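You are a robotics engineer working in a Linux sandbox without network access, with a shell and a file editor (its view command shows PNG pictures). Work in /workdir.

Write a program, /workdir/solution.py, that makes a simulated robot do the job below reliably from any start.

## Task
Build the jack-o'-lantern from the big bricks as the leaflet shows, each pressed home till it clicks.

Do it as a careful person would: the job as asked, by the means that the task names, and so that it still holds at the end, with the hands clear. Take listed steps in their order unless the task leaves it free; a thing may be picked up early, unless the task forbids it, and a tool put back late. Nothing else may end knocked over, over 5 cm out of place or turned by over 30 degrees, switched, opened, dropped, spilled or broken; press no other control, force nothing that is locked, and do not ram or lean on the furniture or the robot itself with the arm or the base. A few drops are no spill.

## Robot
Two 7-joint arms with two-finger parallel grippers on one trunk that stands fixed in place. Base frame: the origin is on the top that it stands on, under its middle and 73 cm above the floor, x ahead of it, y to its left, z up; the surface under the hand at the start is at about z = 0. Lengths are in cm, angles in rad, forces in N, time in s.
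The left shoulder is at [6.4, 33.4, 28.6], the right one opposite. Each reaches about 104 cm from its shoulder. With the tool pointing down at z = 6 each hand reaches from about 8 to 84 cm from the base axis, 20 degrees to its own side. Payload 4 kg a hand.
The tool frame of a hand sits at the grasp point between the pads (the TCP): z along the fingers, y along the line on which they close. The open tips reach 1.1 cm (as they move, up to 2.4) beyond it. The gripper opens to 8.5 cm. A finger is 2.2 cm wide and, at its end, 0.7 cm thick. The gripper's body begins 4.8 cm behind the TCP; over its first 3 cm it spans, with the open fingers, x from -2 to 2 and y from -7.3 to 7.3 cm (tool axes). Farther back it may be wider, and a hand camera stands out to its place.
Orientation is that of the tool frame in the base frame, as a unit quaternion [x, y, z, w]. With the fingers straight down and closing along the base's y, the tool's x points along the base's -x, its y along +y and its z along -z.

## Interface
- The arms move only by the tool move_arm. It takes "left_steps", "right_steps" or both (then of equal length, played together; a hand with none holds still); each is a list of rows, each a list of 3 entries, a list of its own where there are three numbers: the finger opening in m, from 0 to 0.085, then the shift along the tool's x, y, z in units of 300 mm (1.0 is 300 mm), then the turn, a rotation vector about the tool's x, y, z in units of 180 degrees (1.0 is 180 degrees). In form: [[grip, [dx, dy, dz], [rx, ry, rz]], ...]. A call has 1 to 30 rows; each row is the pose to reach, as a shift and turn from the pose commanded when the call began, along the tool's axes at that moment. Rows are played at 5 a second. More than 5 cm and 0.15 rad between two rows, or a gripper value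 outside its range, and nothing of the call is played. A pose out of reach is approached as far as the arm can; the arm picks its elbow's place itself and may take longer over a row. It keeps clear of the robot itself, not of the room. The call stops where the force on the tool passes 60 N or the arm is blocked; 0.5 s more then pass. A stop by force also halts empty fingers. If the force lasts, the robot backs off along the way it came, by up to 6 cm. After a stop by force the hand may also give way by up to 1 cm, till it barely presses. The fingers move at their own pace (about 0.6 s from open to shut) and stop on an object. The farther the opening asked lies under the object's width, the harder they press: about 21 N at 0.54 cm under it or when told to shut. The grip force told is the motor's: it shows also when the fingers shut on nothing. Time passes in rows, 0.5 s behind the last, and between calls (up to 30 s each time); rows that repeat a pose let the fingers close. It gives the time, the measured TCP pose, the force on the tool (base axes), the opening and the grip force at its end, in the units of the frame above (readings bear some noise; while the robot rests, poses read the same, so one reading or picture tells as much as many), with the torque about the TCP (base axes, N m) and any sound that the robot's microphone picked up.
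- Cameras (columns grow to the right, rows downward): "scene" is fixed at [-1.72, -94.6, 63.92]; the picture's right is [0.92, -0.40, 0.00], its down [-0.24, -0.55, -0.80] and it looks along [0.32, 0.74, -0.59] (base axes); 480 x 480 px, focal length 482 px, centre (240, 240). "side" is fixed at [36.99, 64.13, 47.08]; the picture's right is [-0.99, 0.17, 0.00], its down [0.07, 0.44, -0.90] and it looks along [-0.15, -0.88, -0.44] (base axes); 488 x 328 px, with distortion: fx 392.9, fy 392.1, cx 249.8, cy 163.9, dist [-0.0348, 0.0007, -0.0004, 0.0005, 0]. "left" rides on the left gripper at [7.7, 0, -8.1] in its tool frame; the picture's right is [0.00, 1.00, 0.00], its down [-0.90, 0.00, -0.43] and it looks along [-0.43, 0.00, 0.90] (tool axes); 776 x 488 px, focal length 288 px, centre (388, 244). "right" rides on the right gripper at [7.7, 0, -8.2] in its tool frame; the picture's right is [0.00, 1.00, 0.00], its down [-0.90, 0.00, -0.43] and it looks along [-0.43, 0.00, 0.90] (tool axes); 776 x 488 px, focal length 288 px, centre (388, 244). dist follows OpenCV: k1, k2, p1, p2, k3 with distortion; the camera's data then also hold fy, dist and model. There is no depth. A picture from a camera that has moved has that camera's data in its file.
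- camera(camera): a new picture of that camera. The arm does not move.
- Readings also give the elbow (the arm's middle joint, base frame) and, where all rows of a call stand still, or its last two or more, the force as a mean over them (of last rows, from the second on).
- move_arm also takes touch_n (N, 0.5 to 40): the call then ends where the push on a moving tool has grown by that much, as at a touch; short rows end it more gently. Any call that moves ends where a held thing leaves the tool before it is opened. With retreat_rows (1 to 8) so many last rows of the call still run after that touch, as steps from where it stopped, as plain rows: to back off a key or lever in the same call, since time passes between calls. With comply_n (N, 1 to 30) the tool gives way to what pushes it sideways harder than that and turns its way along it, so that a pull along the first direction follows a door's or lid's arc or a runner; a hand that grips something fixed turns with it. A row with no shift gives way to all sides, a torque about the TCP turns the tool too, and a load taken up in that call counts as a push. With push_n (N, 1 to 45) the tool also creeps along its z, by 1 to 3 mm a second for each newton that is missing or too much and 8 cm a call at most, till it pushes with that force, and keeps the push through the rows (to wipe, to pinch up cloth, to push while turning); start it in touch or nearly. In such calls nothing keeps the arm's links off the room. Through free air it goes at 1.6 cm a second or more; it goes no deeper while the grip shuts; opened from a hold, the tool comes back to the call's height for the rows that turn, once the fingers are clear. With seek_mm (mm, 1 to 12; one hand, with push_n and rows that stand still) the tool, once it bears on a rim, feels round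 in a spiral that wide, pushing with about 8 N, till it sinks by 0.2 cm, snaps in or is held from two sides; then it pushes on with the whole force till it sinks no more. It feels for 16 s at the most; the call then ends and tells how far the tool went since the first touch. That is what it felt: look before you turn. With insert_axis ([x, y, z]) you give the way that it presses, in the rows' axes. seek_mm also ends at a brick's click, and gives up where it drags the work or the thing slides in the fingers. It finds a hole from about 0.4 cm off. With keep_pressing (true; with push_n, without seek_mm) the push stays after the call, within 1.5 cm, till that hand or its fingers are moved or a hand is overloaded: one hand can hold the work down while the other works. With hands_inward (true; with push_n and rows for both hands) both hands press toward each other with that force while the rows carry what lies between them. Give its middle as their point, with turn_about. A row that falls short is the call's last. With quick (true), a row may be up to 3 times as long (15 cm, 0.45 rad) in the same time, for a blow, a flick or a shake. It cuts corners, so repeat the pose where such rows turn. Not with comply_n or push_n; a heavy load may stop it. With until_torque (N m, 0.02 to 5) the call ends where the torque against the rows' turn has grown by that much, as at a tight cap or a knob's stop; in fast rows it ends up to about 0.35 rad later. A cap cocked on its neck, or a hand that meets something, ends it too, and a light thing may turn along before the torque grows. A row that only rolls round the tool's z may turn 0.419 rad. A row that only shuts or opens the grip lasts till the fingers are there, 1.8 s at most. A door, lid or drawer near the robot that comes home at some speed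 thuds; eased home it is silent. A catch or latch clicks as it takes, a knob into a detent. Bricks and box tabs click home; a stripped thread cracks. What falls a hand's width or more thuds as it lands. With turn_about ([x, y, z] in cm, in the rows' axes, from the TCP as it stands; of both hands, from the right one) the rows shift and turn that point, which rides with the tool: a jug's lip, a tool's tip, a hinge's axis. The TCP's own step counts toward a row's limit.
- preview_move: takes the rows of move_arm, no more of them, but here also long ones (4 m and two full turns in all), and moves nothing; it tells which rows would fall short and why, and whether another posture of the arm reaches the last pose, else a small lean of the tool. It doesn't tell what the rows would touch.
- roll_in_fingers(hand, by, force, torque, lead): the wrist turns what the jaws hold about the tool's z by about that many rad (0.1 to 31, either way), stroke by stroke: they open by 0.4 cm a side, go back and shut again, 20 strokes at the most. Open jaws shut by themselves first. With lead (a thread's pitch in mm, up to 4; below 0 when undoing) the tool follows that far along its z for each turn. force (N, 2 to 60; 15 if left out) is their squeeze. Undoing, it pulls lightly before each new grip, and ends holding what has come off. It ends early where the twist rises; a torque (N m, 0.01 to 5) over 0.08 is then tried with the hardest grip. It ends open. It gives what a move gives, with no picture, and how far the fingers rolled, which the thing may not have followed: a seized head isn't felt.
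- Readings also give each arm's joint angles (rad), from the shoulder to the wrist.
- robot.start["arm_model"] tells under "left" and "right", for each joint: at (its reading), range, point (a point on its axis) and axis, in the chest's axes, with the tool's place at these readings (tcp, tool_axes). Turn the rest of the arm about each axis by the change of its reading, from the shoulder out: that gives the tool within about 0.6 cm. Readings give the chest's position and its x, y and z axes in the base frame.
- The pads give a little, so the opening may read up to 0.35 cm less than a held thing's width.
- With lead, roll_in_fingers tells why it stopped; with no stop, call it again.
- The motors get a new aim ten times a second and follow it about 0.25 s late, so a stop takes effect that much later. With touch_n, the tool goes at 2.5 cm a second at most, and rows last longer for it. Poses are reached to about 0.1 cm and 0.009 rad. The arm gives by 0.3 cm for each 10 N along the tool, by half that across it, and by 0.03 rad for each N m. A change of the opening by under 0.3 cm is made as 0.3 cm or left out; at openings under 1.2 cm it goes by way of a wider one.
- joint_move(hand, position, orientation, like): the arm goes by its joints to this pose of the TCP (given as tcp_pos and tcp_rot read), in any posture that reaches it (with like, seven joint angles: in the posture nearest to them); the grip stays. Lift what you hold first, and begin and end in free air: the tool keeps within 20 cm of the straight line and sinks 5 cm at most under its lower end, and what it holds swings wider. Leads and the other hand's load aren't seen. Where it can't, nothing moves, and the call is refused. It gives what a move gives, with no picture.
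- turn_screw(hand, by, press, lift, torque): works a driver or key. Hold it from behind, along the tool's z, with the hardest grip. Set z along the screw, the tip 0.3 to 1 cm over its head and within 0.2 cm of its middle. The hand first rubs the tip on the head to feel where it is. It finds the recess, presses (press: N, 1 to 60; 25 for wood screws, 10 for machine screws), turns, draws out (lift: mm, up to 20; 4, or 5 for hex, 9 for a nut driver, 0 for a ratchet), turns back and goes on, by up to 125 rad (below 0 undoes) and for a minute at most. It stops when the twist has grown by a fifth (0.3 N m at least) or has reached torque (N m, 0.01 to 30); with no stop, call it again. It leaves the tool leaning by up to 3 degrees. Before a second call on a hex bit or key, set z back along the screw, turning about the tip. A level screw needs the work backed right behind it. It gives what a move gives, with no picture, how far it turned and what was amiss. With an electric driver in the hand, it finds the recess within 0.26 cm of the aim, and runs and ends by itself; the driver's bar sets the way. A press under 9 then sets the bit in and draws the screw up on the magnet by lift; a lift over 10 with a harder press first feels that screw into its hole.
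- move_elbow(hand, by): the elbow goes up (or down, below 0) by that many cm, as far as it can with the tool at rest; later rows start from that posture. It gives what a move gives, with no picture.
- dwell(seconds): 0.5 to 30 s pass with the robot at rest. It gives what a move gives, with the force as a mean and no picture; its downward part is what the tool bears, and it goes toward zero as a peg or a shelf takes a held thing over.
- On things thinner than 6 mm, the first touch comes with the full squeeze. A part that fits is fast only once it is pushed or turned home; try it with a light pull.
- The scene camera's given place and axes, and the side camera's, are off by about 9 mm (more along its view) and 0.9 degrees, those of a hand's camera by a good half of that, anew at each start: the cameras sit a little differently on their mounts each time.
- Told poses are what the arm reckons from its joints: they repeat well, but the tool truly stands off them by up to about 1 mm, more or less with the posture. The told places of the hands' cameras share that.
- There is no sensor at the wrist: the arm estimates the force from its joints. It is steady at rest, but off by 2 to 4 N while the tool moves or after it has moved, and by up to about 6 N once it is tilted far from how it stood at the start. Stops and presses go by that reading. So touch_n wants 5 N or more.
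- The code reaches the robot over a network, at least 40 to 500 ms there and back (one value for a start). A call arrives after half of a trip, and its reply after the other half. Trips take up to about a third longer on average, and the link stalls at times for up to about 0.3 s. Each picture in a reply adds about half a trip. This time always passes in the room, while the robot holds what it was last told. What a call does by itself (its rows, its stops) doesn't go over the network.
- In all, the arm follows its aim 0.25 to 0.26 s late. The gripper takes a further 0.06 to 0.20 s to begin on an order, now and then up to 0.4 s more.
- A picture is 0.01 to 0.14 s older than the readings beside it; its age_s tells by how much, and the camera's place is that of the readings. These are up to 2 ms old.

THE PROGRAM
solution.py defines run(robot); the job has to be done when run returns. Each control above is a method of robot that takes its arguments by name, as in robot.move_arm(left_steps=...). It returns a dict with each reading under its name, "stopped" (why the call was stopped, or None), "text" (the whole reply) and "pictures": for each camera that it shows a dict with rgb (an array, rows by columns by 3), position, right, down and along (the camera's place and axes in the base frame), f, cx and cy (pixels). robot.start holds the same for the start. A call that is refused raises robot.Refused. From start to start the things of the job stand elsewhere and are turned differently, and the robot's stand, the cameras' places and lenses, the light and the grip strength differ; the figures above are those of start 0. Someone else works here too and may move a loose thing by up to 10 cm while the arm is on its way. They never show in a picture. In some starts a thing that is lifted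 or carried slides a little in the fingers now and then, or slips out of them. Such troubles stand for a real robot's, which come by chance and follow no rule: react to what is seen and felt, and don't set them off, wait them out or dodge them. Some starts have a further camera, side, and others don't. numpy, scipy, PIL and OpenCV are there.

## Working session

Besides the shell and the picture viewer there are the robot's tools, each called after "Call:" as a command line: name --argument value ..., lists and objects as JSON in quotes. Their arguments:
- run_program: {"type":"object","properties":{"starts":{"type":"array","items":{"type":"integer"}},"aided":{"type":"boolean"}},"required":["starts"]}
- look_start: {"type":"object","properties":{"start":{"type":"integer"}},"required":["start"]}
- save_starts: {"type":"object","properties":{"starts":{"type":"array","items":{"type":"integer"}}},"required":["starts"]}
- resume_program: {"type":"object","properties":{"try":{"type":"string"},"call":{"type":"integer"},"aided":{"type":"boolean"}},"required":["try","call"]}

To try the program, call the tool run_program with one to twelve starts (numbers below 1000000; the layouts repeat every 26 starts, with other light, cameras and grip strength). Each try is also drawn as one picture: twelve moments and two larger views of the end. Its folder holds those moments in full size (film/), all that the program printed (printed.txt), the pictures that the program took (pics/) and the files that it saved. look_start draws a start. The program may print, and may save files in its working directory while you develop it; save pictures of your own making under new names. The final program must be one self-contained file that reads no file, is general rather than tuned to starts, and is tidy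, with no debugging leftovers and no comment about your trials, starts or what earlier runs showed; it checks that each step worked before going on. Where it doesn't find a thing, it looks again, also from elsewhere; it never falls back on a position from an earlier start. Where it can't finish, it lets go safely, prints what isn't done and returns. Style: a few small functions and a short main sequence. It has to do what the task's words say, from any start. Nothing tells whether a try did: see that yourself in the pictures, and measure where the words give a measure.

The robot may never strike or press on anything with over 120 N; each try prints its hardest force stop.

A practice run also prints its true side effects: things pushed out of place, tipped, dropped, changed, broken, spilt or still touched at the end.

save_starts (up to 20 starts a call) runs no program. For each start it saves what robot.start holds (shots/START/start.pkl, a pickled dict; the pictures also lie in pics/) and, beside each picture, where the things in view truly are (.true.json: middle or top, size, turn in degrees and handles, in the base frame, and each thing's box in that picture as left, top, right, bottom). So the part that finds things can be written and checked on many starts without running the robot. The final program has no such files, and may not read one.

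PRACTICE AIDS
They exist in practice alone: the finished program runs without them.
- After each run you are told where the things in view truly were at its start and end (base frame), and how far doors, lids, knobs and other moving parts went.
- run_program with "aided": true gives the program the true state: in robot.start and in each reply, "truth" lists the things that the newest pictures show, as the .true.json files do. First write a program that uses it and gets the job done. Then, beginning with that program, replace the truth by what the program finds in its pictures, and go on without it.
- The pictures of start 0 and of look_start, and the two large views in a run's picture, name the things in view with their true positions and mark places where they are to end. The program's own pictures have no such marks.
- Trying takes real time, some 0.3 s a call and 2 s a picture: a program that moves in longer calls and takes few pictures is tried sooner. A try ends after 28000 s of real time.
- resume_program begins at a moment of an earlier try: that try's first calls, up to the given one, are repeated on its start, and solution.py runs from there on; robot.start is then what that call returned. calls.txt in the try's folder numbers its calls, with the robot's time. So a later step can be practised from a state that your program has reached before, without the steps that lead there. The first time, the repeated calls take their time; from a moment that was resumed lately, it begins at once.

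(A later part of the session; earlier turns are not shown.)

```bash
cd /workdir && cp keep/final_053.py solution.py && md5sum solution.py && wc -l src/*.py && cat src/f_job.py
```

```text
cab3e0386071ce41baa4b0fe738de3ac  solution.py
  189 src/a_shapes.py
  118 src/b_vision.py
  254 src/c_arm.py
  423 src/d_room.py
  276 src/e_plan.py
  484 src/f_job.py
 1744 total


# ---------------------------------------------------------------- the job

NUDGES = [(-0.04, 0.02), (-0.1, 0.02), (-0.04, 0.07), (0.02, 0.02), (-0.04, -0.04), (-0.15, 0.02), (0.08, 0.02)]
HOME = 0.16  # a part that is less than this over its seat is on the studs


class Job:
    def __init__(self, robot):
        self.link = Link(robot)
        self.arms = [Arm(self.link, robot.start, side) for side in ("left", "right")]
        self.active = self.arms[0]
        self.room = None
        self.mishap = self.active.tcp[:3, 3]

    # Moving and looking

    def move(self, arm, goal):
        self.active = arm
        arm.unwind()
        arm.follow(route(arm, self.room, goal) if self.room else arm.sweep(goal))

    def park(self, arm):
        goal = tool_at((20, 68 * arm.sign, 28), 60 * arm.sign)
        if norm(arm.tcp[:3, 3] - goal[:3, 3]) > 3:
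            self.move(arm, goal)

    def go(self, arm, goal):
        """Takes one hand to a pose, with the other one out of its way."""
        self.park(self.arms[arm.side == "left"])
        self.move(arm, goal)

    def overview(self, x):
        for arm, y in itertools.product(self.arms, (64, 50, 36, 22, 8)):
            self.go(arm, tool_at((x, y * arm.sign, 24), 90 * arm.sign))
            yield arm, arm.look()

    def views_of(self, arm, point, count):
        """Pictures of a point from sides that differ as much as possible."""
        places = most_different(list(viewpoints(arm, self.room, point, (13, 20))), arm.tcp, count)
        for tcp in sorted(places, key=lambda T: wrapped(yaw_and_tilt(T)[0] - heading(arm.span(T)))):
            arm.grip = arm.grip if arm.load else WIDE
            self.go(arm, tcp)
            yield arm.look()

    def look_at(self, spot, count):
        arm = min(self.arms, key=lambda arm: (not arm.load, abs(norm(spot[:2] - arm.shoulder[:2]) - 40)))
        views = list(self.views_of(arm, np.append(spot[:2], MAT_TOP), count))
        for view in views:
            self.room.update(view)
        if len(views) > 2:
            review(self.room, views, spot)
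        return views

    def search(self, shape, spots):
        """As long as a part of this kind is lacking, looks at these spots and then over the table, patch by patch."""
        room, ((near_edge, low), (far_edge, high)) = self.room, self.room.mat
        doubtful = [middle_of(part) for part in room.parts()
                    if part.shape.colour == shape.colour and room.surplus(part.shape) > 0]
        patches = lattice(np.linspace(near_edge - 6, far_edge - 4, 3), np.linspace(low, high, 6))
        for spot in (*doubtful, *spots, *sorted(patches, key=lambda patch: norm(patch - spots[0][:2]))):
            if room.surplus(shape) >= 0:
                return
            log('search', shape.name, spot.round()) #dbg
            views = self.look_at(spot, 4)
            if room.surplus(shape) < 0 and shape is not BASE and len(views) > 2:
                settle(room, views, fallen_guesses(room, views, spot, shape))
        if not room.count(shape):
            raise Stuck(f"no {shape.name} was found")

    def calibrate(self, arm):
        views = list(self.views_of(arm, self.room.site()[:3, 3], 6))
        for _ in range(2):
            mount = camera_mount(self.room, views)
            if mount is not None:
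                arm.mount = mount
            for view in views:
                view.remount(arm.mount)
        return views

    def get_ready(self):
        """Finds the mat and the base plate, calibrates the cameras on the plate, then finds the parts."""
        for arm in self.arms:
            arm.follow([raised(arm.tcp, 34 - arm.tcp[2, 3])])
            arm.follow(arm.sweep(tool_at((26, 60 * arm.sign, 34), 60 * arm.sign)))
        pictures = []
        for x in (32, 38, 27):
            pictures += self.overview(x)
            views = [view for _, view in pictures]
            room = Room(views, self.arms[0].posts)
            for view in views:
                room.update(view, shapes=[BASE])
            if room.count(BASE):
                break
        else:
            raise Stuck("the base plate was not found")
        self.room = room
        close_views = [view for arm in self.arms[::-1] for view in self.calibrate(arm)]
        for arm, view in pictures:
            view.remount(arm.mount)
        self.room = Room(views, self.arms[0].posts)
        self.room.set_site(room.site(), 0)
        for view in views + close_views:
            self.room.update(view)
        log('found', [f"{b.shape.name} {middle_of(b).round(1)} {lean_of(b.pose):.0f}" for b, _ in self.room.sightings], self.room.mat.ravel()) #dbg

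    # Taking and putting down

    def fetch(self, choose):
        """Takes a part by the chosen plan once a close look has confirmed that plan. Without a plan it does nothing."""
        plan = choose()
        for _ in range(8):
            if plan is None:
                return None
            arm = plan.arm
            arm.grip = plan.width + SPARE
            self.go(arm, backed(plan.tcp, APPROACH))
            view = arm.look()
            self.room.forget(plan.part)
            self.room.update(view, middle_of(plan.part))
            self.room.recognise(view, plan.part)
            if not any(overlap(part, plan.part) for part in self.room.parts()):
                raise Blocked(f"the {plan.part.shape.name} is no longer where it was")
            seen, plan = plan, choose()
            if plan and plan.arm is arm and plan.width == seen.width and near(plan.tcp, seen.tcp, 1.5, 20):
                self.take(plan)
                return plan
        raise Blocked("no way to take a part was confirmed")

    def grasp(self, plan):
        """Feels its way in from the approach and closes the jaws."""
        arm = plan.arm
        arm.follow([backed(plan.tcp, 3.5)])
        if arm.feel(plan.tcp) or not near(arm.tcp, plan.tcp, 0.3, 2):
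            arm.barred.append(plan.tcp)
            raise Blocked("a finger touched something")
        arm.jaws(plan.width - SQUEEZE)
        if abs(arm.opening - plan.width) > 0.4:
            raise Blocked("the jaws did not close on the part")

    def take(self, plan):
        arm = plan.arm
        log('take', plan.part.shape.name, middle_of(plan.part).round(1), arm.side, 'move' if plan.goal is not None else '', f'tilt {180 - lean_of(plan.tcp):.0f} lean {lean_of(plan.part.pose):.0f} cost {plan.cost:.1f}') #dbg
        self.room.put(plan.part, 0)
        self.grasp(plan)
        self.room.forget(plan.part)
        arm.load = Body(plan.part.shape, plan.hold)
        arm.follow([raised(arm.tcp, 3)], 1.5)
        view = arm.look()
        if plan.goal is None:
            shape, at = likeliest(Body(plan.part.shape, arm.tcp @ arm.load.pose), view)
            arm.load = Body(shape, inv(arm.tcp) @ at)
            if shape is not plan.part.shape or not near(plan.hold, arm.load.pose, 0.5, 6):
                raise Blocked(f"the hand does not hold the {plan.part.shape.name} as planned")

    def let_go(self, arm):
        arm.jaws(arm.opening + 0.9)
        arm.load = None
        arm.follow([backed(arm.tcp, 4)], 1.5)

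    def set_down(self, plan):
        """Lowers the held part to the plan's goal, or until it touches, and leaves it there."""
        arm, place = plan.arm, Body(plan.arm.load.shape, plan.goal @ plan.hold)
        if not near(plan.hold, arm.load.pose, 1, 15):
            return self.put_away(arm)
        self.go(arm, raised(plan.goal, 2.5))
        arm.look()
        if not near(plan.hold, arm.load.pose, 1.5, 22):
            raise Blocked(f"the {place.shape.name} has slid in the fingers")
        goal = pose(middle_of(place) - moved(plan.goal, middle_of(arm.load))) @ plan.goal
        arm.feel(raised(off_ground(self.room, goal, arm.opening), -0.05))
        log('  set down', (arm.tcp @ arm.load.pose)[:3, 3].round(2), round(lean_of(place.pose))) #dbg
        self.room.note(place, 1)
        self.let_go(arm)

    def put_away(self, arm):
        """Puts the held part on a free spot: in a handy way if there is one, else just as it is held."""
        room, (shape, hold) = self.room, arm.load
        plan = Plan(0, arm, Body(shape, arm.tcp @ hold), arm.tcp, arm.opening, hold, None)
        spots, holds = free_spots(room, plan.part), next_holds(self.arms, room, shape)
        for flips in range(3):
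            found = setting_down(self.arms, room, plan, flips, spots, holds)
            if found:
                return self.set_down(found)
        goals = (tool_at((*xy, 9), yaw) for xy in spots for yaw in range(0, 360, 90))
        self.go(arm, next((goal for goal in goals if arm.strain(goal) < 0.5), arm.tcp))
        arm.lower()
        self.let_go(arm)
        raise Blocked(f"the {shape.name} had to be put down as it was held")

    def moving_plan(self, parts, keep_clear=()):
        nearest = sorted(parts, key=lambda part: norm(middle_of(part) - self.active.tcp[:3, 3]))
        return next(filter(None, (moving_plan(self.arms, self.room, part, keep_clear) for part in nearest)), None)

    def clear(self, in_the_way, keep_clear=()):
        """Moves away those of the parts in the way that can be taken."""
        for _ in range(len(in_the_way()) + 2):
            plan = self.fetch(lambda: self.moving_plan(in_the_way(), keep_clear))
            if plan is None:
                return
            self.set_down(plan)

    # The site

    def drag_plate(self, plan):
        arm = plan.arm
        arm.grip = plan.width
        self.go(arm, backed(plan.tcp, APPROACH))
        arm.follow([raised(plan.tcp, 1.5)])
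        if not arm.feel(raised(plan.tcp, -1), 5) or arm.tcp[2, 3] < plan.tcp[2, 3] - 0.45:
            raise Blocked("the fingertips missed the base plate")
        log('  touch', arm.tcp[:3, 3].round(2), arm.force) #dbg
        start = raised(arm.tcp, -0.3)
        arm.play(arm.steps([start, plan.goal @ inv(plan.tcp) @ start], 1.2)[:30], touch_n=30)
        log('  dragged', arm.tcp[:3, 3].round(2), arm.force, arm.opening) #dbg
        arm.follow([raised(arm.tcp, 0.8)])
        arm.jaws(AFTER_DRAG)  # This sheds a plate that clings to the fingertips.
        arm.follow([raised(arm.tcp, 4)], 1.5)

    def carry_plate(self, plan):
        arm = plan.arm
        arm.grip = plan.width + SPARE
        self.go(arm, backed(plan.tcp, APPROACH))
        self.grasp(plan)
        arm.play(arm.steps([raised(plan.tcp, MAT_TOP + 0.5), raised(plan.goal, 0.5), plan.goal], 1.2)[:30], touch_n=30)
        log('  carried', arm.tcp[:3, 3].round(2), arm.force, arm.opening) #dbg
        self.let_go(arm)

    def shift_plate(self, shift):
        """Moves the plate all or part of the way, by its studs while it is bare, and finds it again."""
        room = self.room
        ways, move = (carrying_plans, self.carry_plate) if room.built else (dragging_plans, self.drag_plate)
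        for share in (1, 0.6, 0.3):
            plan = min(ways(self.arms, room, shift * share), key=lambda plan: plan.cost, default=None)
            if plan:
                log('drag', shift, share, plan.arm.side, plan.tcp[:3, 3].round(1), f'tilt {180 - lean_of(plan.tcp):.0f} cost {plan.cost:.1f}') #dbg
                room.set_site(room.site(), 0)
                move(plan)
                room.set_site(pose(shift * share) @ levelled(room.site()), 0)
                return self.search(BASE, [room.site()[:3, 3]])
        raise Stuck("the base plate is out of reach")

    def crowding(self):
        """The parts near the site that the hand could not take from beside the finished wall."""
        room = self.room
        return [part for part in room.parts() if norm(middle_of(part) - room.site()[:3, 3]) < 15
                and not any(building_plans(room, part, next_holds(self.arms, room, part.shape),
                                           SEATS[:max(k for k, seat in enumerate(SEATS) if seat.shape is part.shape)]))]

    def prepare_site(self):
        """Brings the base plate to a good site and makes room around it."""
        room = self.room
        for _ in range(5):
            log('site', room.site()[:3, 3].round(1), round(heading(room.site()[:3, 0])), round(lean_of(room.site()), 1)) #dbg
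            if good_site(self.arms, room, room.site(), 0):
                return self.clear(self.crowding)
            if off_mat(room.site()) and not room.built:  # To get up the mat's edge, it needs its first brick as a handle.
                self.add(min(SEATS[:2], key=lambda seat: reach_cost(self.arms, room, room.site(), seat)))
            shift = plate_shift(self.arms, room)
            area = swept(room.site(), shift)
            self.clear(lambda: lying_on(room, area), [area])
            self.shift_plate(shift)
        raise Stuck("the base plate could not be brought to a good place")

    # Building

    def plan_for(self, seat):
        """The best plan toward filling a seat: with a part as it lies, else by moving it, else by moving its neighbours."""
        room = self.room
        parts, holds = room.parts(seat.shape), list(seat_holds(self.arms, room, room.site(), seat))
        plans = [plan for part in parts for plan in building_plans(room, part, holds)]
        if plans:
            return min(plans, key=lambda plan: plan.cost)
        around = [middle_of(part) + radius * AROUND for part in parts for radius in (3, 6)]
        return self.moving_plan(parts) or parts and self.moving_plan(lying_on(room, np.vstack(around)), around) or None

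    def line_up(self, plan, seat):
        """Finds the held part and the structure in one picture; returns the tool pose that would seat the part.

        None means that the structure does not stand where it stood.
        """
        arm, room = plan.arm, self.room
        view, site = arm.look(room.structure()), levelled(room.site(), 0 if off_mat(room.site()) else MAT_TOP)
        found, *shifted = (fit(room.group(), site @ pose((shift, 0, 0)), [view], (1, 1, 0.15, 0.4, 0.4, 5))
                           for shift in (0, PITCH, -PITCH))
        log('  site', twist_of(inv(site) @ found.pose).round(2), round(found.share, 2), found.score, [other.score for other in shifted]) #dbg
        a_stud_off = (norm(found.pose[:2, 3] - site[:2, 3]) > PITCH / 2
                      or any(other.score > found.score + 20 for other in shifted))
        if a_stud_off or found.share < 0.6 or found.pose[2, 3] > site[2, 3] + 0.2:
            return None
        if not arm.sure or not near(plan.hold, arm.load.pose, 0.5, 6):
            raise Blocked(f"the {seat.shape.name} has slid in the fingers")
        room.set_site(found.pose)
        return found.pose @ seat.pose @ inv(arm.load.pose)

    def bring(self, plan, seat):
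        """Carries the part to just over its seat, coming down a little away from its neighbours."""
        arm, room = plan.arm, self.room
        self.go(arm, raised(room.site() @ seat.pose @ inv(plan.hold), 3.6))
        beside = [other.pose[0, 3] for other in room.built if other.pose[2, 3] == seat.pose[2, 3]]
        away = pose(0.2 * room.site()[:3, 0] * (np.sign(seat.pose[0, 3] - beside[0]) if beside else 0))
        goal = self.line_up(plan, seat)
        if goal is not None:
            arm.follow([away @ raised(goal, 3)])
            if arm.feel(away @ raised(goal, 0.8)):
                raise Blocked("something is in the way over the seat")
            goal = self.line_up(plan, seat)
        if goal is None:
            room.set_site(room.site(), 0)
            raise Blocked("the structure is not where it was")
        return goal

    def clicked(self, count, height):
        """Whether so many joints have clicked. A click while the part is still at a height over its seat isn't its own."""
        self.link.joints = min(self.link.joints, count - (height > HOME))
        return self.link.joints == count

    def sink(self, plan, seat, goal):
        """Pushes the part onto the studs; where it rests on their tops, lifts it and tries a little to one side."""
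        arm, count = plan.arm, len(self.room.built) + 1
        for nudge in NUDGES:
            goal = goal @ pose((*nudge, 0))
            arm.play([raised(goal, height) for height in (0.65, 0.65, 0.54, 0.43, 0.43, 0.32, 0.32, 0.21, 0.1)])
            log('  down', nudge, twist_of(inv(goal) @ arm.tcp).round(2), round(arm.force, 1), self.link.joints) #dbg
            for force in (11, 17) if studs_under(seat) > 2 else (11,):
                height = arm.tcp[2, 3] - goal[2, 3]
                if not self.clicked(count, height) and abs(height) < 0.6:
                    arm.push(force)
                    log('  push', force, twist_of(inv(goal) @ arm.tcp).round(2), round(arm.force, 1), self.link.joints) #dbg
            low, height = arm.tcp, arm.tcp[2, 3] - goal[2, 3]
            if self.clicked(count, height) or abs(height) < HOME:
                return
            if height < -0.6:
                self.room.set_site(self.room.site(), 0)
                raise Blocked(f"the {seat.shape.name} met no studs")
            arm.follow([raised(goal, 0.8)], 0.3)
            goal = self.line_up(plan, seat)
            if goal is None:  # The structure has come along, so the part grips its studs.
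                log('  came along') #dbg
                return arm.follow([low], 0.2)
        raise Blocked(f"the {seat.shape.name} did not go onto the studs")

    def press(self, seat):
        """Presses on a part with the fingertips, harder and harder, until it clicks; tells whether it is on its seat."""
        room, home = self.room, self.room.site() @ seat.pose
        holds = [(cost + 3 * travel_cost(arm, home @ hold) - studs_pressed(seat.shape, hold), arm, home @ hold)
                 for cost, arm, hold in seat_holds(self.arms, room, room.site(), seat)]
        if not holds:
            raise Blocked(f"the {seat.shape.name} is out of reach")
        _, arm, top = min(holds, key=lambda hold: hold[0])
        arm.grip = 0.9
        top[2, 3] = moved(home, seat.shape.outline)[:, 2].max() + tip_depth(arm.grip)
        self.go(arm, raised(top, 2.2))
        arm.feel(raised(top, 0.1))
        for force in np.linspace(8, min(45, 8 * studs_under(seat)), 5)[[1, 2, 3, 4, 4]]:
            arm.push(force)
            height = arm.tcp[2, 3] - top[2, 3]
            log('  press', force, seat.shape.name, twist_of(inv(top) @ arm.tcp).round(2), round(arm.force, 1), self.link.joints) #dbg
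            if self.clicked(len(room.built), height) or abs(height) > 0.6:
                break
        arm.play(arm.steps([raised(top, 3)], 1.5))
        return -0.6 < height < 0.3

    def firm_up(self):
        """As long as a click is missing, presses on the topmost parts, the newest first."""
        built = self.room.built
        for seat in topmost(built)[::-1]:
            if self.link.joints < len(built) and not self.press(seat):
                built.remove(seat)
                raise Blocked(f"the {seat.shape.name} is not on its seat")
        if self.link.joints < len(built):
            print(f"One click was not heard, though the {built[-1].shape.name} is pressed down to its seat.")
        self.link.joints = len(built)

    def obtain(self, seat):
        """Takes a part for a seat, after moving and turning parts as needed; returns the plan by which it was taken."""
        room = self.room
        self.search(seat.shape, [self.mishap, room.site()[:3, 3]])
        self.clear(lambda: lying_on(room, moved(room.site(), lattice(np.linspace(-6, 6, 13), range(-3, 4), [0]))))
        for _ in range(10):
            plan = self.fetch(lambda: self.plan_for(seat))
            if plan is None:
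                spots = [middle_of(part) for part in room.parts(seat.shape)]
                room.sightings = [old for old in room.sightings if old.body.shape is not seat.shape]
                self.search(seat.shape, spots + [self.mishap])
            elif plan.goal is None:
                return plan
            else:
                self.set_down(plan)
        raise Stuck(f"no {seat.shape.name} could be taken")

    def add(self, seat):
        plan = self.obtain(seat)
        self.sink(plan, seat, self.bring(plan, seat))
        self.room.built.append(seat)
        self.let_go(plan.arm)
        self.firm_up()
        log('BUILT', len(self.room.built)) #dbg

    def build(self, seats):
        """Fills those of the seats that are empty and sees to it that every part has clicked."""
        if not good_site(self.arms, self.room, self.room.site(), -0.3):
            self.prepare_site()
        self.firm_up()
        for seat in seats:
            if seat not in self.room.built:
                self.add(seat)

    def inspect(self):
        """Looks at the finished structure from three sides and puts back a topmost part that has come off."""
        self.build(SEATS)
        views = self.look_at(self.room.site()[:3, 3], 3)
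        log('inspect', [int(self.room.evidence(views, seat)) for seat in SEATS]) #dbg
        for seat in topmost(SEATS):
            if self.room.evidence(views, seat) < -20:
                self.room.built.remove(seat)
                raise Blocked(f"the {seat.shape.name} is not on its seat")

    # Trouble

    def back_off(self):
        """Frees the hand that was last at work."""
        arm = self.active
        if arm.load and arm.lost_load():
            arm.load = None
        if not arm.load:
            arm.jaws(arm.opening + 0.9)
        arm.play(arm.steps([raised(backed(arm.tcp, 3), 2)], 1.5))

    def recover(self):
        """After a mishap, looks at its place anew and empties the hand."""
        self.mishap = self.active.tcp[:3, 3]
        self.back_off()
        if self.room:
            self.look_at(self.mishap, 3)
            self.search(BASE, [self.room.site()[:3, 3]])
        for arm in self.arms:
            if arm.load:
                self.put_away(arm)

    def insist(self, step, *arguments):
        """Tries a step again and again until it goes without a mishap."""
        trouble = None
        for arm in self.arms:
            arm.barred = []
        for _ in range(8):
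            try:
                if trouble:
                    self.recover()
                return step(*arguments)
            except Blocked as blocked:
                trouble = blocked
                print(f"Looking again, as {trouble}.")
                log('TROUBLE', trouble, self.active.tcp[:3, 3].round(1)) #dbg
        raise Stuck(trouble)

    def withdraw(self):
        """Leaves both hands empty and clear of the work."""
        with contextlib.suppress(Blocked, Stuck):
            self.back_off()
            if self.active.load:
                self.put_away(self.active)
        for arm in self.arms:
            with contextlib.suppress(Blocked):
                if arm.load:
                    arm.lower()
                    self.let_go(arm)
                self.park(arm)


def run(robot):
    job = Job(robot)
    try:
        job.insist(job.get_ready)
        job.insist(job.prepare_site)
        for count in range(len(SEATS)):
            job.insist(job.build, SEATS[:count + 1])
        job.insist(job.inspect)
        print("Done: all parts are pressed home on their seats.")
    except (Blocked, Stuck) as trouble:
        left = job.room.to_build() if job.room else SEATS
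        print(f"Not done, as {trouble}. Still to be built: {', '.join(seat.shape.name for seat in left)}.")
    job.withdraw()
```

```bash
cd /workdir && cat src/c_arm.py && cat tmp/e.py
```

```text
# ---------------------------------------------------------------- hands and arms

UPPER_ARM, FOREARM, HAND = 42.1, 31.4, 31.0
DOWN = pose(turn=(180, 0, 0))
WIDE, SPARE, SQUEEZE, APPROACH = 8.5, 1.1, 1.2, 5.5
GIVE = 0.06  # cm for each N along the tool
MARGINS = np.array([0.1, 0.1, 0.2, 0.2, 0.4, 0.4, 0.5, 0.5, 0.5, 0.8, 0.8])


class Blocked(Exception):
    """A move or a step did not go as planned; the job may go on in another way."""


class Stuck(Exception):
    """The job cannot go on."""


def tip_depth(opening):
    """How far the fingertips reach beyond the TCP."""
    return np.interp(opening, (0, 2, 3.2, 4.6, 5.7, 7, WIDE), (2.42, 2.42, 2.34, 2.14, 1.9, 1.58, 1.1))


def hand_boxes(opening):
    """Boxes (low corner, high corner) round the hand: tips, fingers and links in pairs, then palm, wrist, camera."""
    y, tip = opening / 2, tip_depth(opening)
    pairs = [(1.1, y + 0.8, tip - 1.2, tip), (1.2, y + 1.8, tip - 4, tip - 1.2),
             (2, y + 3.2, tip - 6, tip - 4), (2, 5.3 + y / 2, -8.5, tip - 6)]
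    boxes = [((-x, min(s * y, s * out), back), (x, max(s * y, s * out), front))
             for x, out, back, front in pairs for s in (-1, 1)]
    return np.array(boxes + [((-2, -4.7, -8.5), (2, 4.7, -4.8)), ((-5.6, -4.7, -35), (4.7, 4.7, -8)),
                             ((0, -3.5, -18), (9.7, 3.5, -8))])


def box_planes(box):
    return np.column_stack([np.vstack([-np.eye(3), np.eye(3)]), np.concatenate([box[0], -box[1]])])


def box_corners(boxes):
    return np.array([list(itertools.product(*zip(*box))) for box in boxes])


def gaps(tcp, boxes, points):
    """The distance from each of the hand's boxes to the nearest point."""
    local = moved(inv(tcp), points[norm(points[:, :2] - tcp[:2, 3], axis=1) < 32])
    outside = np.maximum(boxes[:, :1] - local, local - boxes[:, 1:]).clip(0)
    return norm(outside, axis=2).min(1, initial=99)


def tool_at(xyz, yaw, tilt=(0, 0, 0)):
    """The tool pointing down with its camera toward yaw, then tilted."""
    return pose(xyz, tilt) @ pose(turn=(0, 0, yaw)) @ DOWN


def yaw_and_tilt(tcp):
    axis = np.cross(tcp[:3, 2], (0, 0, 1))
    tilt = axis / max(norm(axis), 1e-9) * (180 - lean_of(tcp))
    return heading((pose(turn=-tilt) @ tcp)[:3, 0]), tilt


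def raised(T, height):
    return pose((0, 0, height)) @ T


def backed(tcp, distance):
    return tcp @ pose((0, 0, -distance))


class Link:
    """Passes calls on to the robot and counts the joints that it has heard click home and not pop off again."""

    def __init__(self, robot):
        self.robot, self.joints = robot, 0

    def call(self, control, **arguments):
        try:
            reply = getattr(self.robot, control)(**arguments)
        except self.robot.Refused as refusal:
            raise Blocked(f"the robot refused a call: {refusal}") from refusal
        heard = " ".join(line for line in reply["text"].splitlines() if line.startswith("heard"))
        self.joints += heard.count("click") - heard.count("pop")
        return reply


class Arm:
    def __init__(self, link, start, side):
        self.link, self.side, self.sign = link, side, 1 if side == "left" else -1
        self.shoulder = np.add(start["chest position"], start["arm_model"][side]["point"][1])
        self.posts = [np.zeros(2)] + [np.array(model["point"][0][:2]) for model in start["arm_model"].values()]
        self.mount = np.eye(4)
        self.grip = WIDE
        self.load, self.sure = None, False
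        self.barred = []
        self.read(start)
        self.aim = self.tcp

    def read(self, reply):
        turn = Rotation.from_quat(reply[f"{self.side}_tcp_rot"]).as_rotvec(degrees=True)
        self.tcp = pose(reply[f"{self.side}_tcp_pos"], turn)
        self.opening = reply[f"{self.side}_gripper_width"]
        self.force = -np.dot(reply[f"{self.side}_ft_force"], self.tcp[:3, 2])
        self.angles = np.array(reply[f"{self.side}_joint angles"])
        return reply

    def rows(self, path):
        back = inv(self.aim)
        return [[self.grip / 100, list(twist[:3] / 30), list(twist[3:] / 180)]
                for twist in (twist_of(back @ T) for T in path)]

    def play(self, path, **options):
        """Plays one row for each pose. Rows count from the commanded pose, round which the measured one scatters."""
        reply = self.read(self.link.call("move_arm", **{f"{self.side}_steps": self.rows(path)}, **options))
        off = twist_of(inv(path[-1]) @ self.tcp)
        self.aim = path[-1] @ pose(0.3 * off[:3], 0.3 * off[3:]) if near(path[-1], self.tcp, 0.15, 1) else self.tcp
        return reply

    def steps(self, path, stride=4.5):
        """The path in steps that are short enough for one row each."""
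        out = []
        for a, b in zip([self.aim, *path], path):
            shift, turn = b[:3, 3] - a[:3, 3], turn_of(b @ inv(a))
            count = int(max(norm(shift) / stride, norm(turn) / 8)) + 1
            for part in np.arange(1, count + 1) / count:
                out.append(pose(turn=turn * part) @ a)
                out[-1][:3, 3] = a[:3, 3] + shift * part
        return out

    def follow(self, path, stride=4.5):
        """Moves along a path through free air."""
        steps = self.steps(path, stride)
        while steps:
            chunk = list(itertools.takewhile(lambda T: norm(turn_of(inv(self.tcp) @ T)) < 170, steps[:28]))
            reply = self.play(chunk)
            steps = steps[len(chunk):]
            if not reply["stopped"] and not near(self.tcp, chunk[-1], 0.3, 1.5):
                reply = self.play(self.steps(chunk[-1:])[:28])
            if reply["stopped"] or not near(self.tcp, chunk[-1], 1, 3):
                log('  short', ' | '.join(l for l in reply['text'].split('\n') if 'short' in l or 'joint angles' in l and self.side in l or 'stopped' in l)[:400], 'aim', chunk[-1][:3, 3].round(1), 'strain', [round(self.strain(T), 1) for T in chunk[::4] + chunk[-1:]], 'tilt', round(180 - lean_of(chunk[-1]))) #dbg
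                self.barred.append(path[-1])
                reason = (reply["stopped"] or "out of reach").split(";")[0]
                raise Blocked(f"the {self.side} hand did not get through: {reason}")

    def unwind(self):
        """Where the arm has wound itself up to the end of a joint, lifts the hand and goes back to the usual posture."""
        if abs(self.angles[[0, 2, 4]]).max() > 2.85:
            self.play(self.steps([raised(self.tcp, 30 - self.tcp[2, 3])]))
            way = np.clip(heading(self.span(self.tcp)), -70, 70)
            goal = tool_at((*self.shoulder[:2], 30), way) @ pose((38, 0, 0))
            log('UNWIND', self.angles, self.tcp[:3, 3].round(), goal[:3, 3].round()) #dbg
            self.read(self.link.call("joint_move", hand=self.side, position=list(goal[:3, 3]),
                                     orientation=list(Rotation.from_matrix(goal[:3, :3]).as_quat()),
                                     like=[-self.sign * np.radians(way), 0.3, 0, 1.6, 0, 1.2, 0]))
            self.aim = self.tcp
            log('  unwound', self.angles, self.tcp[:3, 3].round()) #dbg

    def feel(self, goal, force=8):
        """Moves slowly to the goal; tells whether a touch ended the move."""
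        return bool(self.play(self.steps([goal], 0.25), touch_n=force)["stopped"])

    def lower(self):
        """Goes straight down until something is touched."""
        for _ in range(int(self.tcp[2, 3] / 2) - 1):
            if self.feel(raised(self.aim, -2)):
                return

    def jaws(self, opening):
        self.grip = float(np.clip(opening, 0, WIDE))
        self.read(self.link.call("move_arm", **{f"{self.side}_steps": self.rows([self.aim])}))

    def push(self, force):
        self.play([self.aim] * 4, push_n=force)
        self.aim = backed(self.tcp, -GIVE * max(self.force, 0))

    def boxes(self):
        """The boxes round the hand and round what it holds."""
        if self.load is None:
            return hand_boxes(self.opening)
        outline = moved(self.load.pose, self.load.shape.outline)
        return np.array([*hand_boxes(self.opening), (outline.min(0), outline.max(0))])

    def look(self, around=()):
        """Takes a picture; what the hand holds is found in it again and then masked like the fingers."""
        picture = self.link.call("camera", camera=self.side)["pictures"][self.side]
        view = View(picture, self.mount, [(box_planes(box), self.tcp) for box in hand_boxes(self.opening)[:-2]])
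        if self.load:
            self.find_load(view, around)
            view.blockers.append((self.load.shape.planes, self.tcp @ self.load.pose))
        return view

    def lost_load(self):
        return self.opening < self.grip + SQUEEZE / 2

    def find_load(self, view, around):
        """Fits the held part, which may have slid and which the bodies around it may hide in part."""
        shape, hold = self.load
        across = abs(hold[1, :3]) > 0.7
        leeway = [*np.where(across, 0.1, 0.3), *np.where(across, 4, 0.7)]
        best = None
        for x, z, pitch in itertools.product((0, 0.5, -0.5), (0, 0.5, -0.5, 1), (0, 12, -12, 25, -25)):
            guess = self.tcp @ pose((x, 0, z + 1.8), (0, pitch, 0)) @ pose((0, 0, -1.8)) @ hold
            result = fit([Body(shape, np.eye(4))], guess, [view], leeway, around)
            if best is None or result.score > best.score + 8:
                best = result
            if best.share > 0.8:
                break
        self.sure = best.share > 0.45
        log('  hold', twist_of(inv(self.tcp @ hold) @ best.pose).round(2), round(best.share, 2), best.score, self.opening) #dbg
        if self.sure:
            self.load = Body(shape, inv(self.tcp) @ best.pose)

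    def span(self, tcp):
        """From the shoulder to the wrist."""
        return backed(tcp, HAND)[:3, 3] - self.shoulder

    def strain(self, tcp):
        """0 for an easy posture, up to about 1 near the joints' limits, infinite beyond them."""
        span, z = self.span(tcp), tcp[:3, 2]
        length = norm(span)
        behind = (abs(heading(span)) - 92) / 30
        if not 26.5 < length < 72.3 or behind > 1 or any(near(barred, tcp, 2.5, 12) for barred in self.barred):
            return np.inf
        up = np.array([0, 0, 1]) - span * span[2] / length ** 2
        out = (UPPER_ARM ** 2 - FOREARM ** 2 + length ** 2) / (2 * length)
        elbow = span * out / length + up / norm(up) * np.sqrt(UPPER_ARM ** 2 - out ** 2)
        forearm = (span - elbow) / FOREARM
        upright = min(0.7, (5 - elbow[:2] @ span[:2] / norm(span[:2])) / 7)
        bend = np.degrees(np.arccos(forearm @ z))
        outward = forearm - z * (forearm @ z)
        roll = abs(heading(outward @ tcp[:3, :2]))
        if not 10 < bend < 110 or roll > 160 or np.cross(span, (0, 0, 1)) @ np.cross(z, forearm) < 0:
            return np.inf
        return max(0, upright, behind, (32 - length) / 6, (length - 67) / 5, (26 - bend) / 16, (bend - 95) / 15,
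                   (roll - 125) / 35)

    def sweep(self, goal):
        """Poses from here to the goal that turn the way the wrist can and swing round the front of the robot's posts."""
        ends = []
        for tcp, roll in ((self.tcp, -self.sign * np.degrees(self.angles[6])), (goal, 0)):
            yaw, tilt = yaw_and_tilt(tcp)
            about = heading(self.span(tcp)) + roll
            ends.append(np.array([*tcp[:3, 3], *tilt, about + wrapped(yaw - about)]))
        change = ends[1] - ends[0]
        count = int(max(norm(change[:3]) / 3.5, norm(change[3:]) / 7.5)) + 1
        path = [tool_at(state[:3], state[6], state[3:6]) for state in np.linspace(*ends, count + 1)]
        for post, back, radius in [(post, 8, 20) for post in self.posts] + [(self.shoulder[:2], HAND, 31)]:
            offsets = [backed(tcp, back)[:2, 3] - post for tcp in path]
            bearings = [heading(offset) for offset in offsets]
            if abs(np.diff(bearings)).max() > 180:
                bearings = np.linspace(bearings[0], bearings[-1], count + 1)
            for k, (offset, bearing) in enumerate(zip(offsets, np.radians(bearings))):
                least = min(radius, norm(offsets[0]) + 2 * k, norm(offsets[-1]) + 2 * (count - k))
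                path[k][:2, 3] += max(least, norm(offset)) * np.array([np.cos(bearing), np.sin(bearing)]) - offset
        return path
def run(robot):
    start = robot.start
    spy = Spy(robot); spy.start = {**pickle.load(open('/workdir/shots/0/start.pkl', 'rb')), **start}
    job = Job(spy); arm = job.arms[1]; arm.read(start); arm.grip = 3.14 - SQUEEZE
    home = arm.tcp; arm.aim = backed(home, -GIVE * 17)
    def say(what): print(what, twist_of(inv(home) @ arm.tcp).round(2), round(arm.force, 1), arm.opening, 'joints', job.link.joints)
    def plate():
        t = robot.camera(camera='scene')['truth']; t = t['things'] if isinstance(t, dict) else t
        print('   ', [(b['centre'], b['tilt']) for b in t if 'base' in b['name']])
    arm.push(17); say('push')
    for name, tw in [('x', (0.15,0,0,0,0,0)), ('y', (0,0.15,0,0,0,0)), ('yaw', (0,0,0,0,0,2.5)), ('pitch', (0,0,0,0,3,0)), ('roll', (0,0,0,3,0,0))]:
        for s in (1, -1):
            T = backed(home @ pose((0,0,2)) @ pose(s*np.array(tw[:3]), s*np.array(tw[3:])) @ pose((0,0,-2)), -GIVE * 14)
            arm.play([T] * 3); say(f'{name} {s}')
    arm.play([home] * 3); say('home')
    for h in (0.5, 1, 2, 3):
        arm.play([raised(home, h)] * 3); say(f'lift {h}'); plate()
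    arm.look()
```

```bash
cd /workdir && grep -l "One click was not heard" runs/*/printed.txt; ls runs | tail -12; sed -n 436,486p runs/056_start2621/calls.txt | cut -c1-220; cat mk.sh final.sh; cat dbg.py | head -80
```

```text
runs/056_start2621/printed.txt
056_start2622
056_start2623
056_start2624
056_start2625
057_start2621
058_start2621
059_start2621
060_start2621
061_start2621
062_start2621
063_start2621
064_start2621
436 901.0 s move_arm
437 901.2 s camera
438 902.5 s move_arm
439 905.1 s move_arm
440 905.3 s camera
441 908.8 s move_arm
442 910.3 s move_arm
443 911.9 s move_arm
444 913.8 s move_arm
445 914.7 s move_arm
446 914.9 s camera
447 918.4 s move_arm
448 920.0 s move_arm
449 921.6 s move_arm
450 923.3 s move_arm
451 924.3 s move_arm
452 924.5 s camera
453 928.0 s move_arm
454 929.5 s move_arm
455 931.0 s move_arm
456 932.6 s move_arm
457 934.2 s move_arm
458 935.1 s move_arm
459 936.9 s move_arm
460 939.4 s move_arm
461 940.9 s move_arm
462 942.5 s move_arm
463 944.0 s move_arm
464 945.5 s move_arm
465 947.1 s move_arm
466 948.6 s move_arm
467 950.4 s move_arm
468 953.0 s move_arm
469 954.5 s move_arm
470 956.0 s move_arm
471 957.5 s move_arm
472 959.0 s move_arm
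473 960.5 s move_arm
474 962.1 s move_arm
475 963.6 s move_arm
476 966.1 s move_arm
477 967.7 s move_arm
478 969.2 s move_arm
479 970.7 s move_arm
480 972.2 s move_arm
481 973.7 s move_arm
482 975.3 s move_arm
483 981.6 s move_arm
484 985.7 s move_arm
485 985.9 s camera
486 987.5 s move_arm
#!/bin/bash
cd /workdir && cat src/[a-f]_*.py dbg.py $1 > solution.py && python -c "import ast;ast.parse(open('solution.py').read())" && wc -l solution.py
#!/bin/bash
# the clean file: sources without their dev-only lines
cd /workdir && cat src/[a-f]_*.py | grep -v '#dbg$' > ${1:-solution.py} && python -c "import ast;ast.parse(open('${1:-solution.py}').read())" && wc -l ${1:-solution.py}

# ---- dev only
import pickle, os, glob
np.set_printoptions(suppress=True, linewidth=200)
SH = {s.name: s for s in [BASE, *KINDS]}
CALLS = [0]; JOB = []; STATES = {}; CLOCK = [0]
LOG = open('log.txt', 'w', buffering=1)
def log(*a): print(f'[{CALLS[0]}]', *a, file=LOG)
def state(job):
    r = job.room
    return dict(arms=[(a.mount, a.grip, a.load and (a.load.shape.name, a.load.pose), a.tcp, a.opening) for a in job.arms],
                room=r and (r.mat, [(b.shape.name, b.pose, q) for b, q in r.sightings], [SEATS.index(s) for s in r.built], r.bearing))
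def restore(job, st):
    global find_mat
    for a, (m, g, l, tcp, op) in zip(job.arms, st['arms']):
        a.mount, a.grip, a.load, a.tcp, a.opening = m, g, l and Body(SH[l[0]], l[1]), tcp, op
    if st['room']:
        mat, S, n, bearing = st['room']
        old = find_mat; find_mat = lambda v: mat; job.room = Room([], job.arms[0].posts); find_mat = old
        job.room.sightings = [Sighting(Body(SH[k], P), q) for k, P, q in S]; job.room.built = SEATS[:n] if isinstance(n, int) else [SEATS[k] for k in n]; job.link.joints = len(job.room.built); job.room.bearing = bearing
class Spy:
    def __init__(s, robot): s.r = robot; s.start = robot.start; s.Refused = robot.Refused
    def __getattr__(s, name):
        def call(**k):
            if JOB:
                with open('states.pkl', 'ab') as f: pickle.dump((CALLS[0], name, state(JOB[-1])), f)
            CALLS[0] += 1
            r = getattr(s.r, name)(**k)
            if r.get('stopped') and not k.get('touch_n'): log('STOPPED', r['stopped'])
            for l in r['text'].split('\n'):
                if l.startswith('heard'): log('  sound' if l == 'heard: click' else 'HEARD', l)
            return r
        return call
def states(run):
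    out = {}
    with open(f'/workdir/runs/{run}/states.pkl', 'rb') as f:
        try:
            while True:
                n, name, st = pickle.load(f); st['next'] = name; out[n] = st
        except EOFError: return out
_init = Job.__init__
def init(self, robot):
    _init(self, robot); JOB.append(self)
Job.__init__ = init
_run = run
def run(robot):
    try: _run(Spy(robot))
    finally:
        with open('states.pkl', 'ab') as f: pickle.dump((99999, 'end', state(JOB[-1])), f)
def resume(robot, name, call):
    robot = Spy(robot); start = robot.start
    robot.start = {**pickle.load(open('/workdir/shots/0/start.pkl', 'rb')), **start}
    job = Job(robot); restore(job, states(name)[call]); CALLS[0] = call
    for a in job.arms: a.read(start); a.aim = a.tcp
    return job
```

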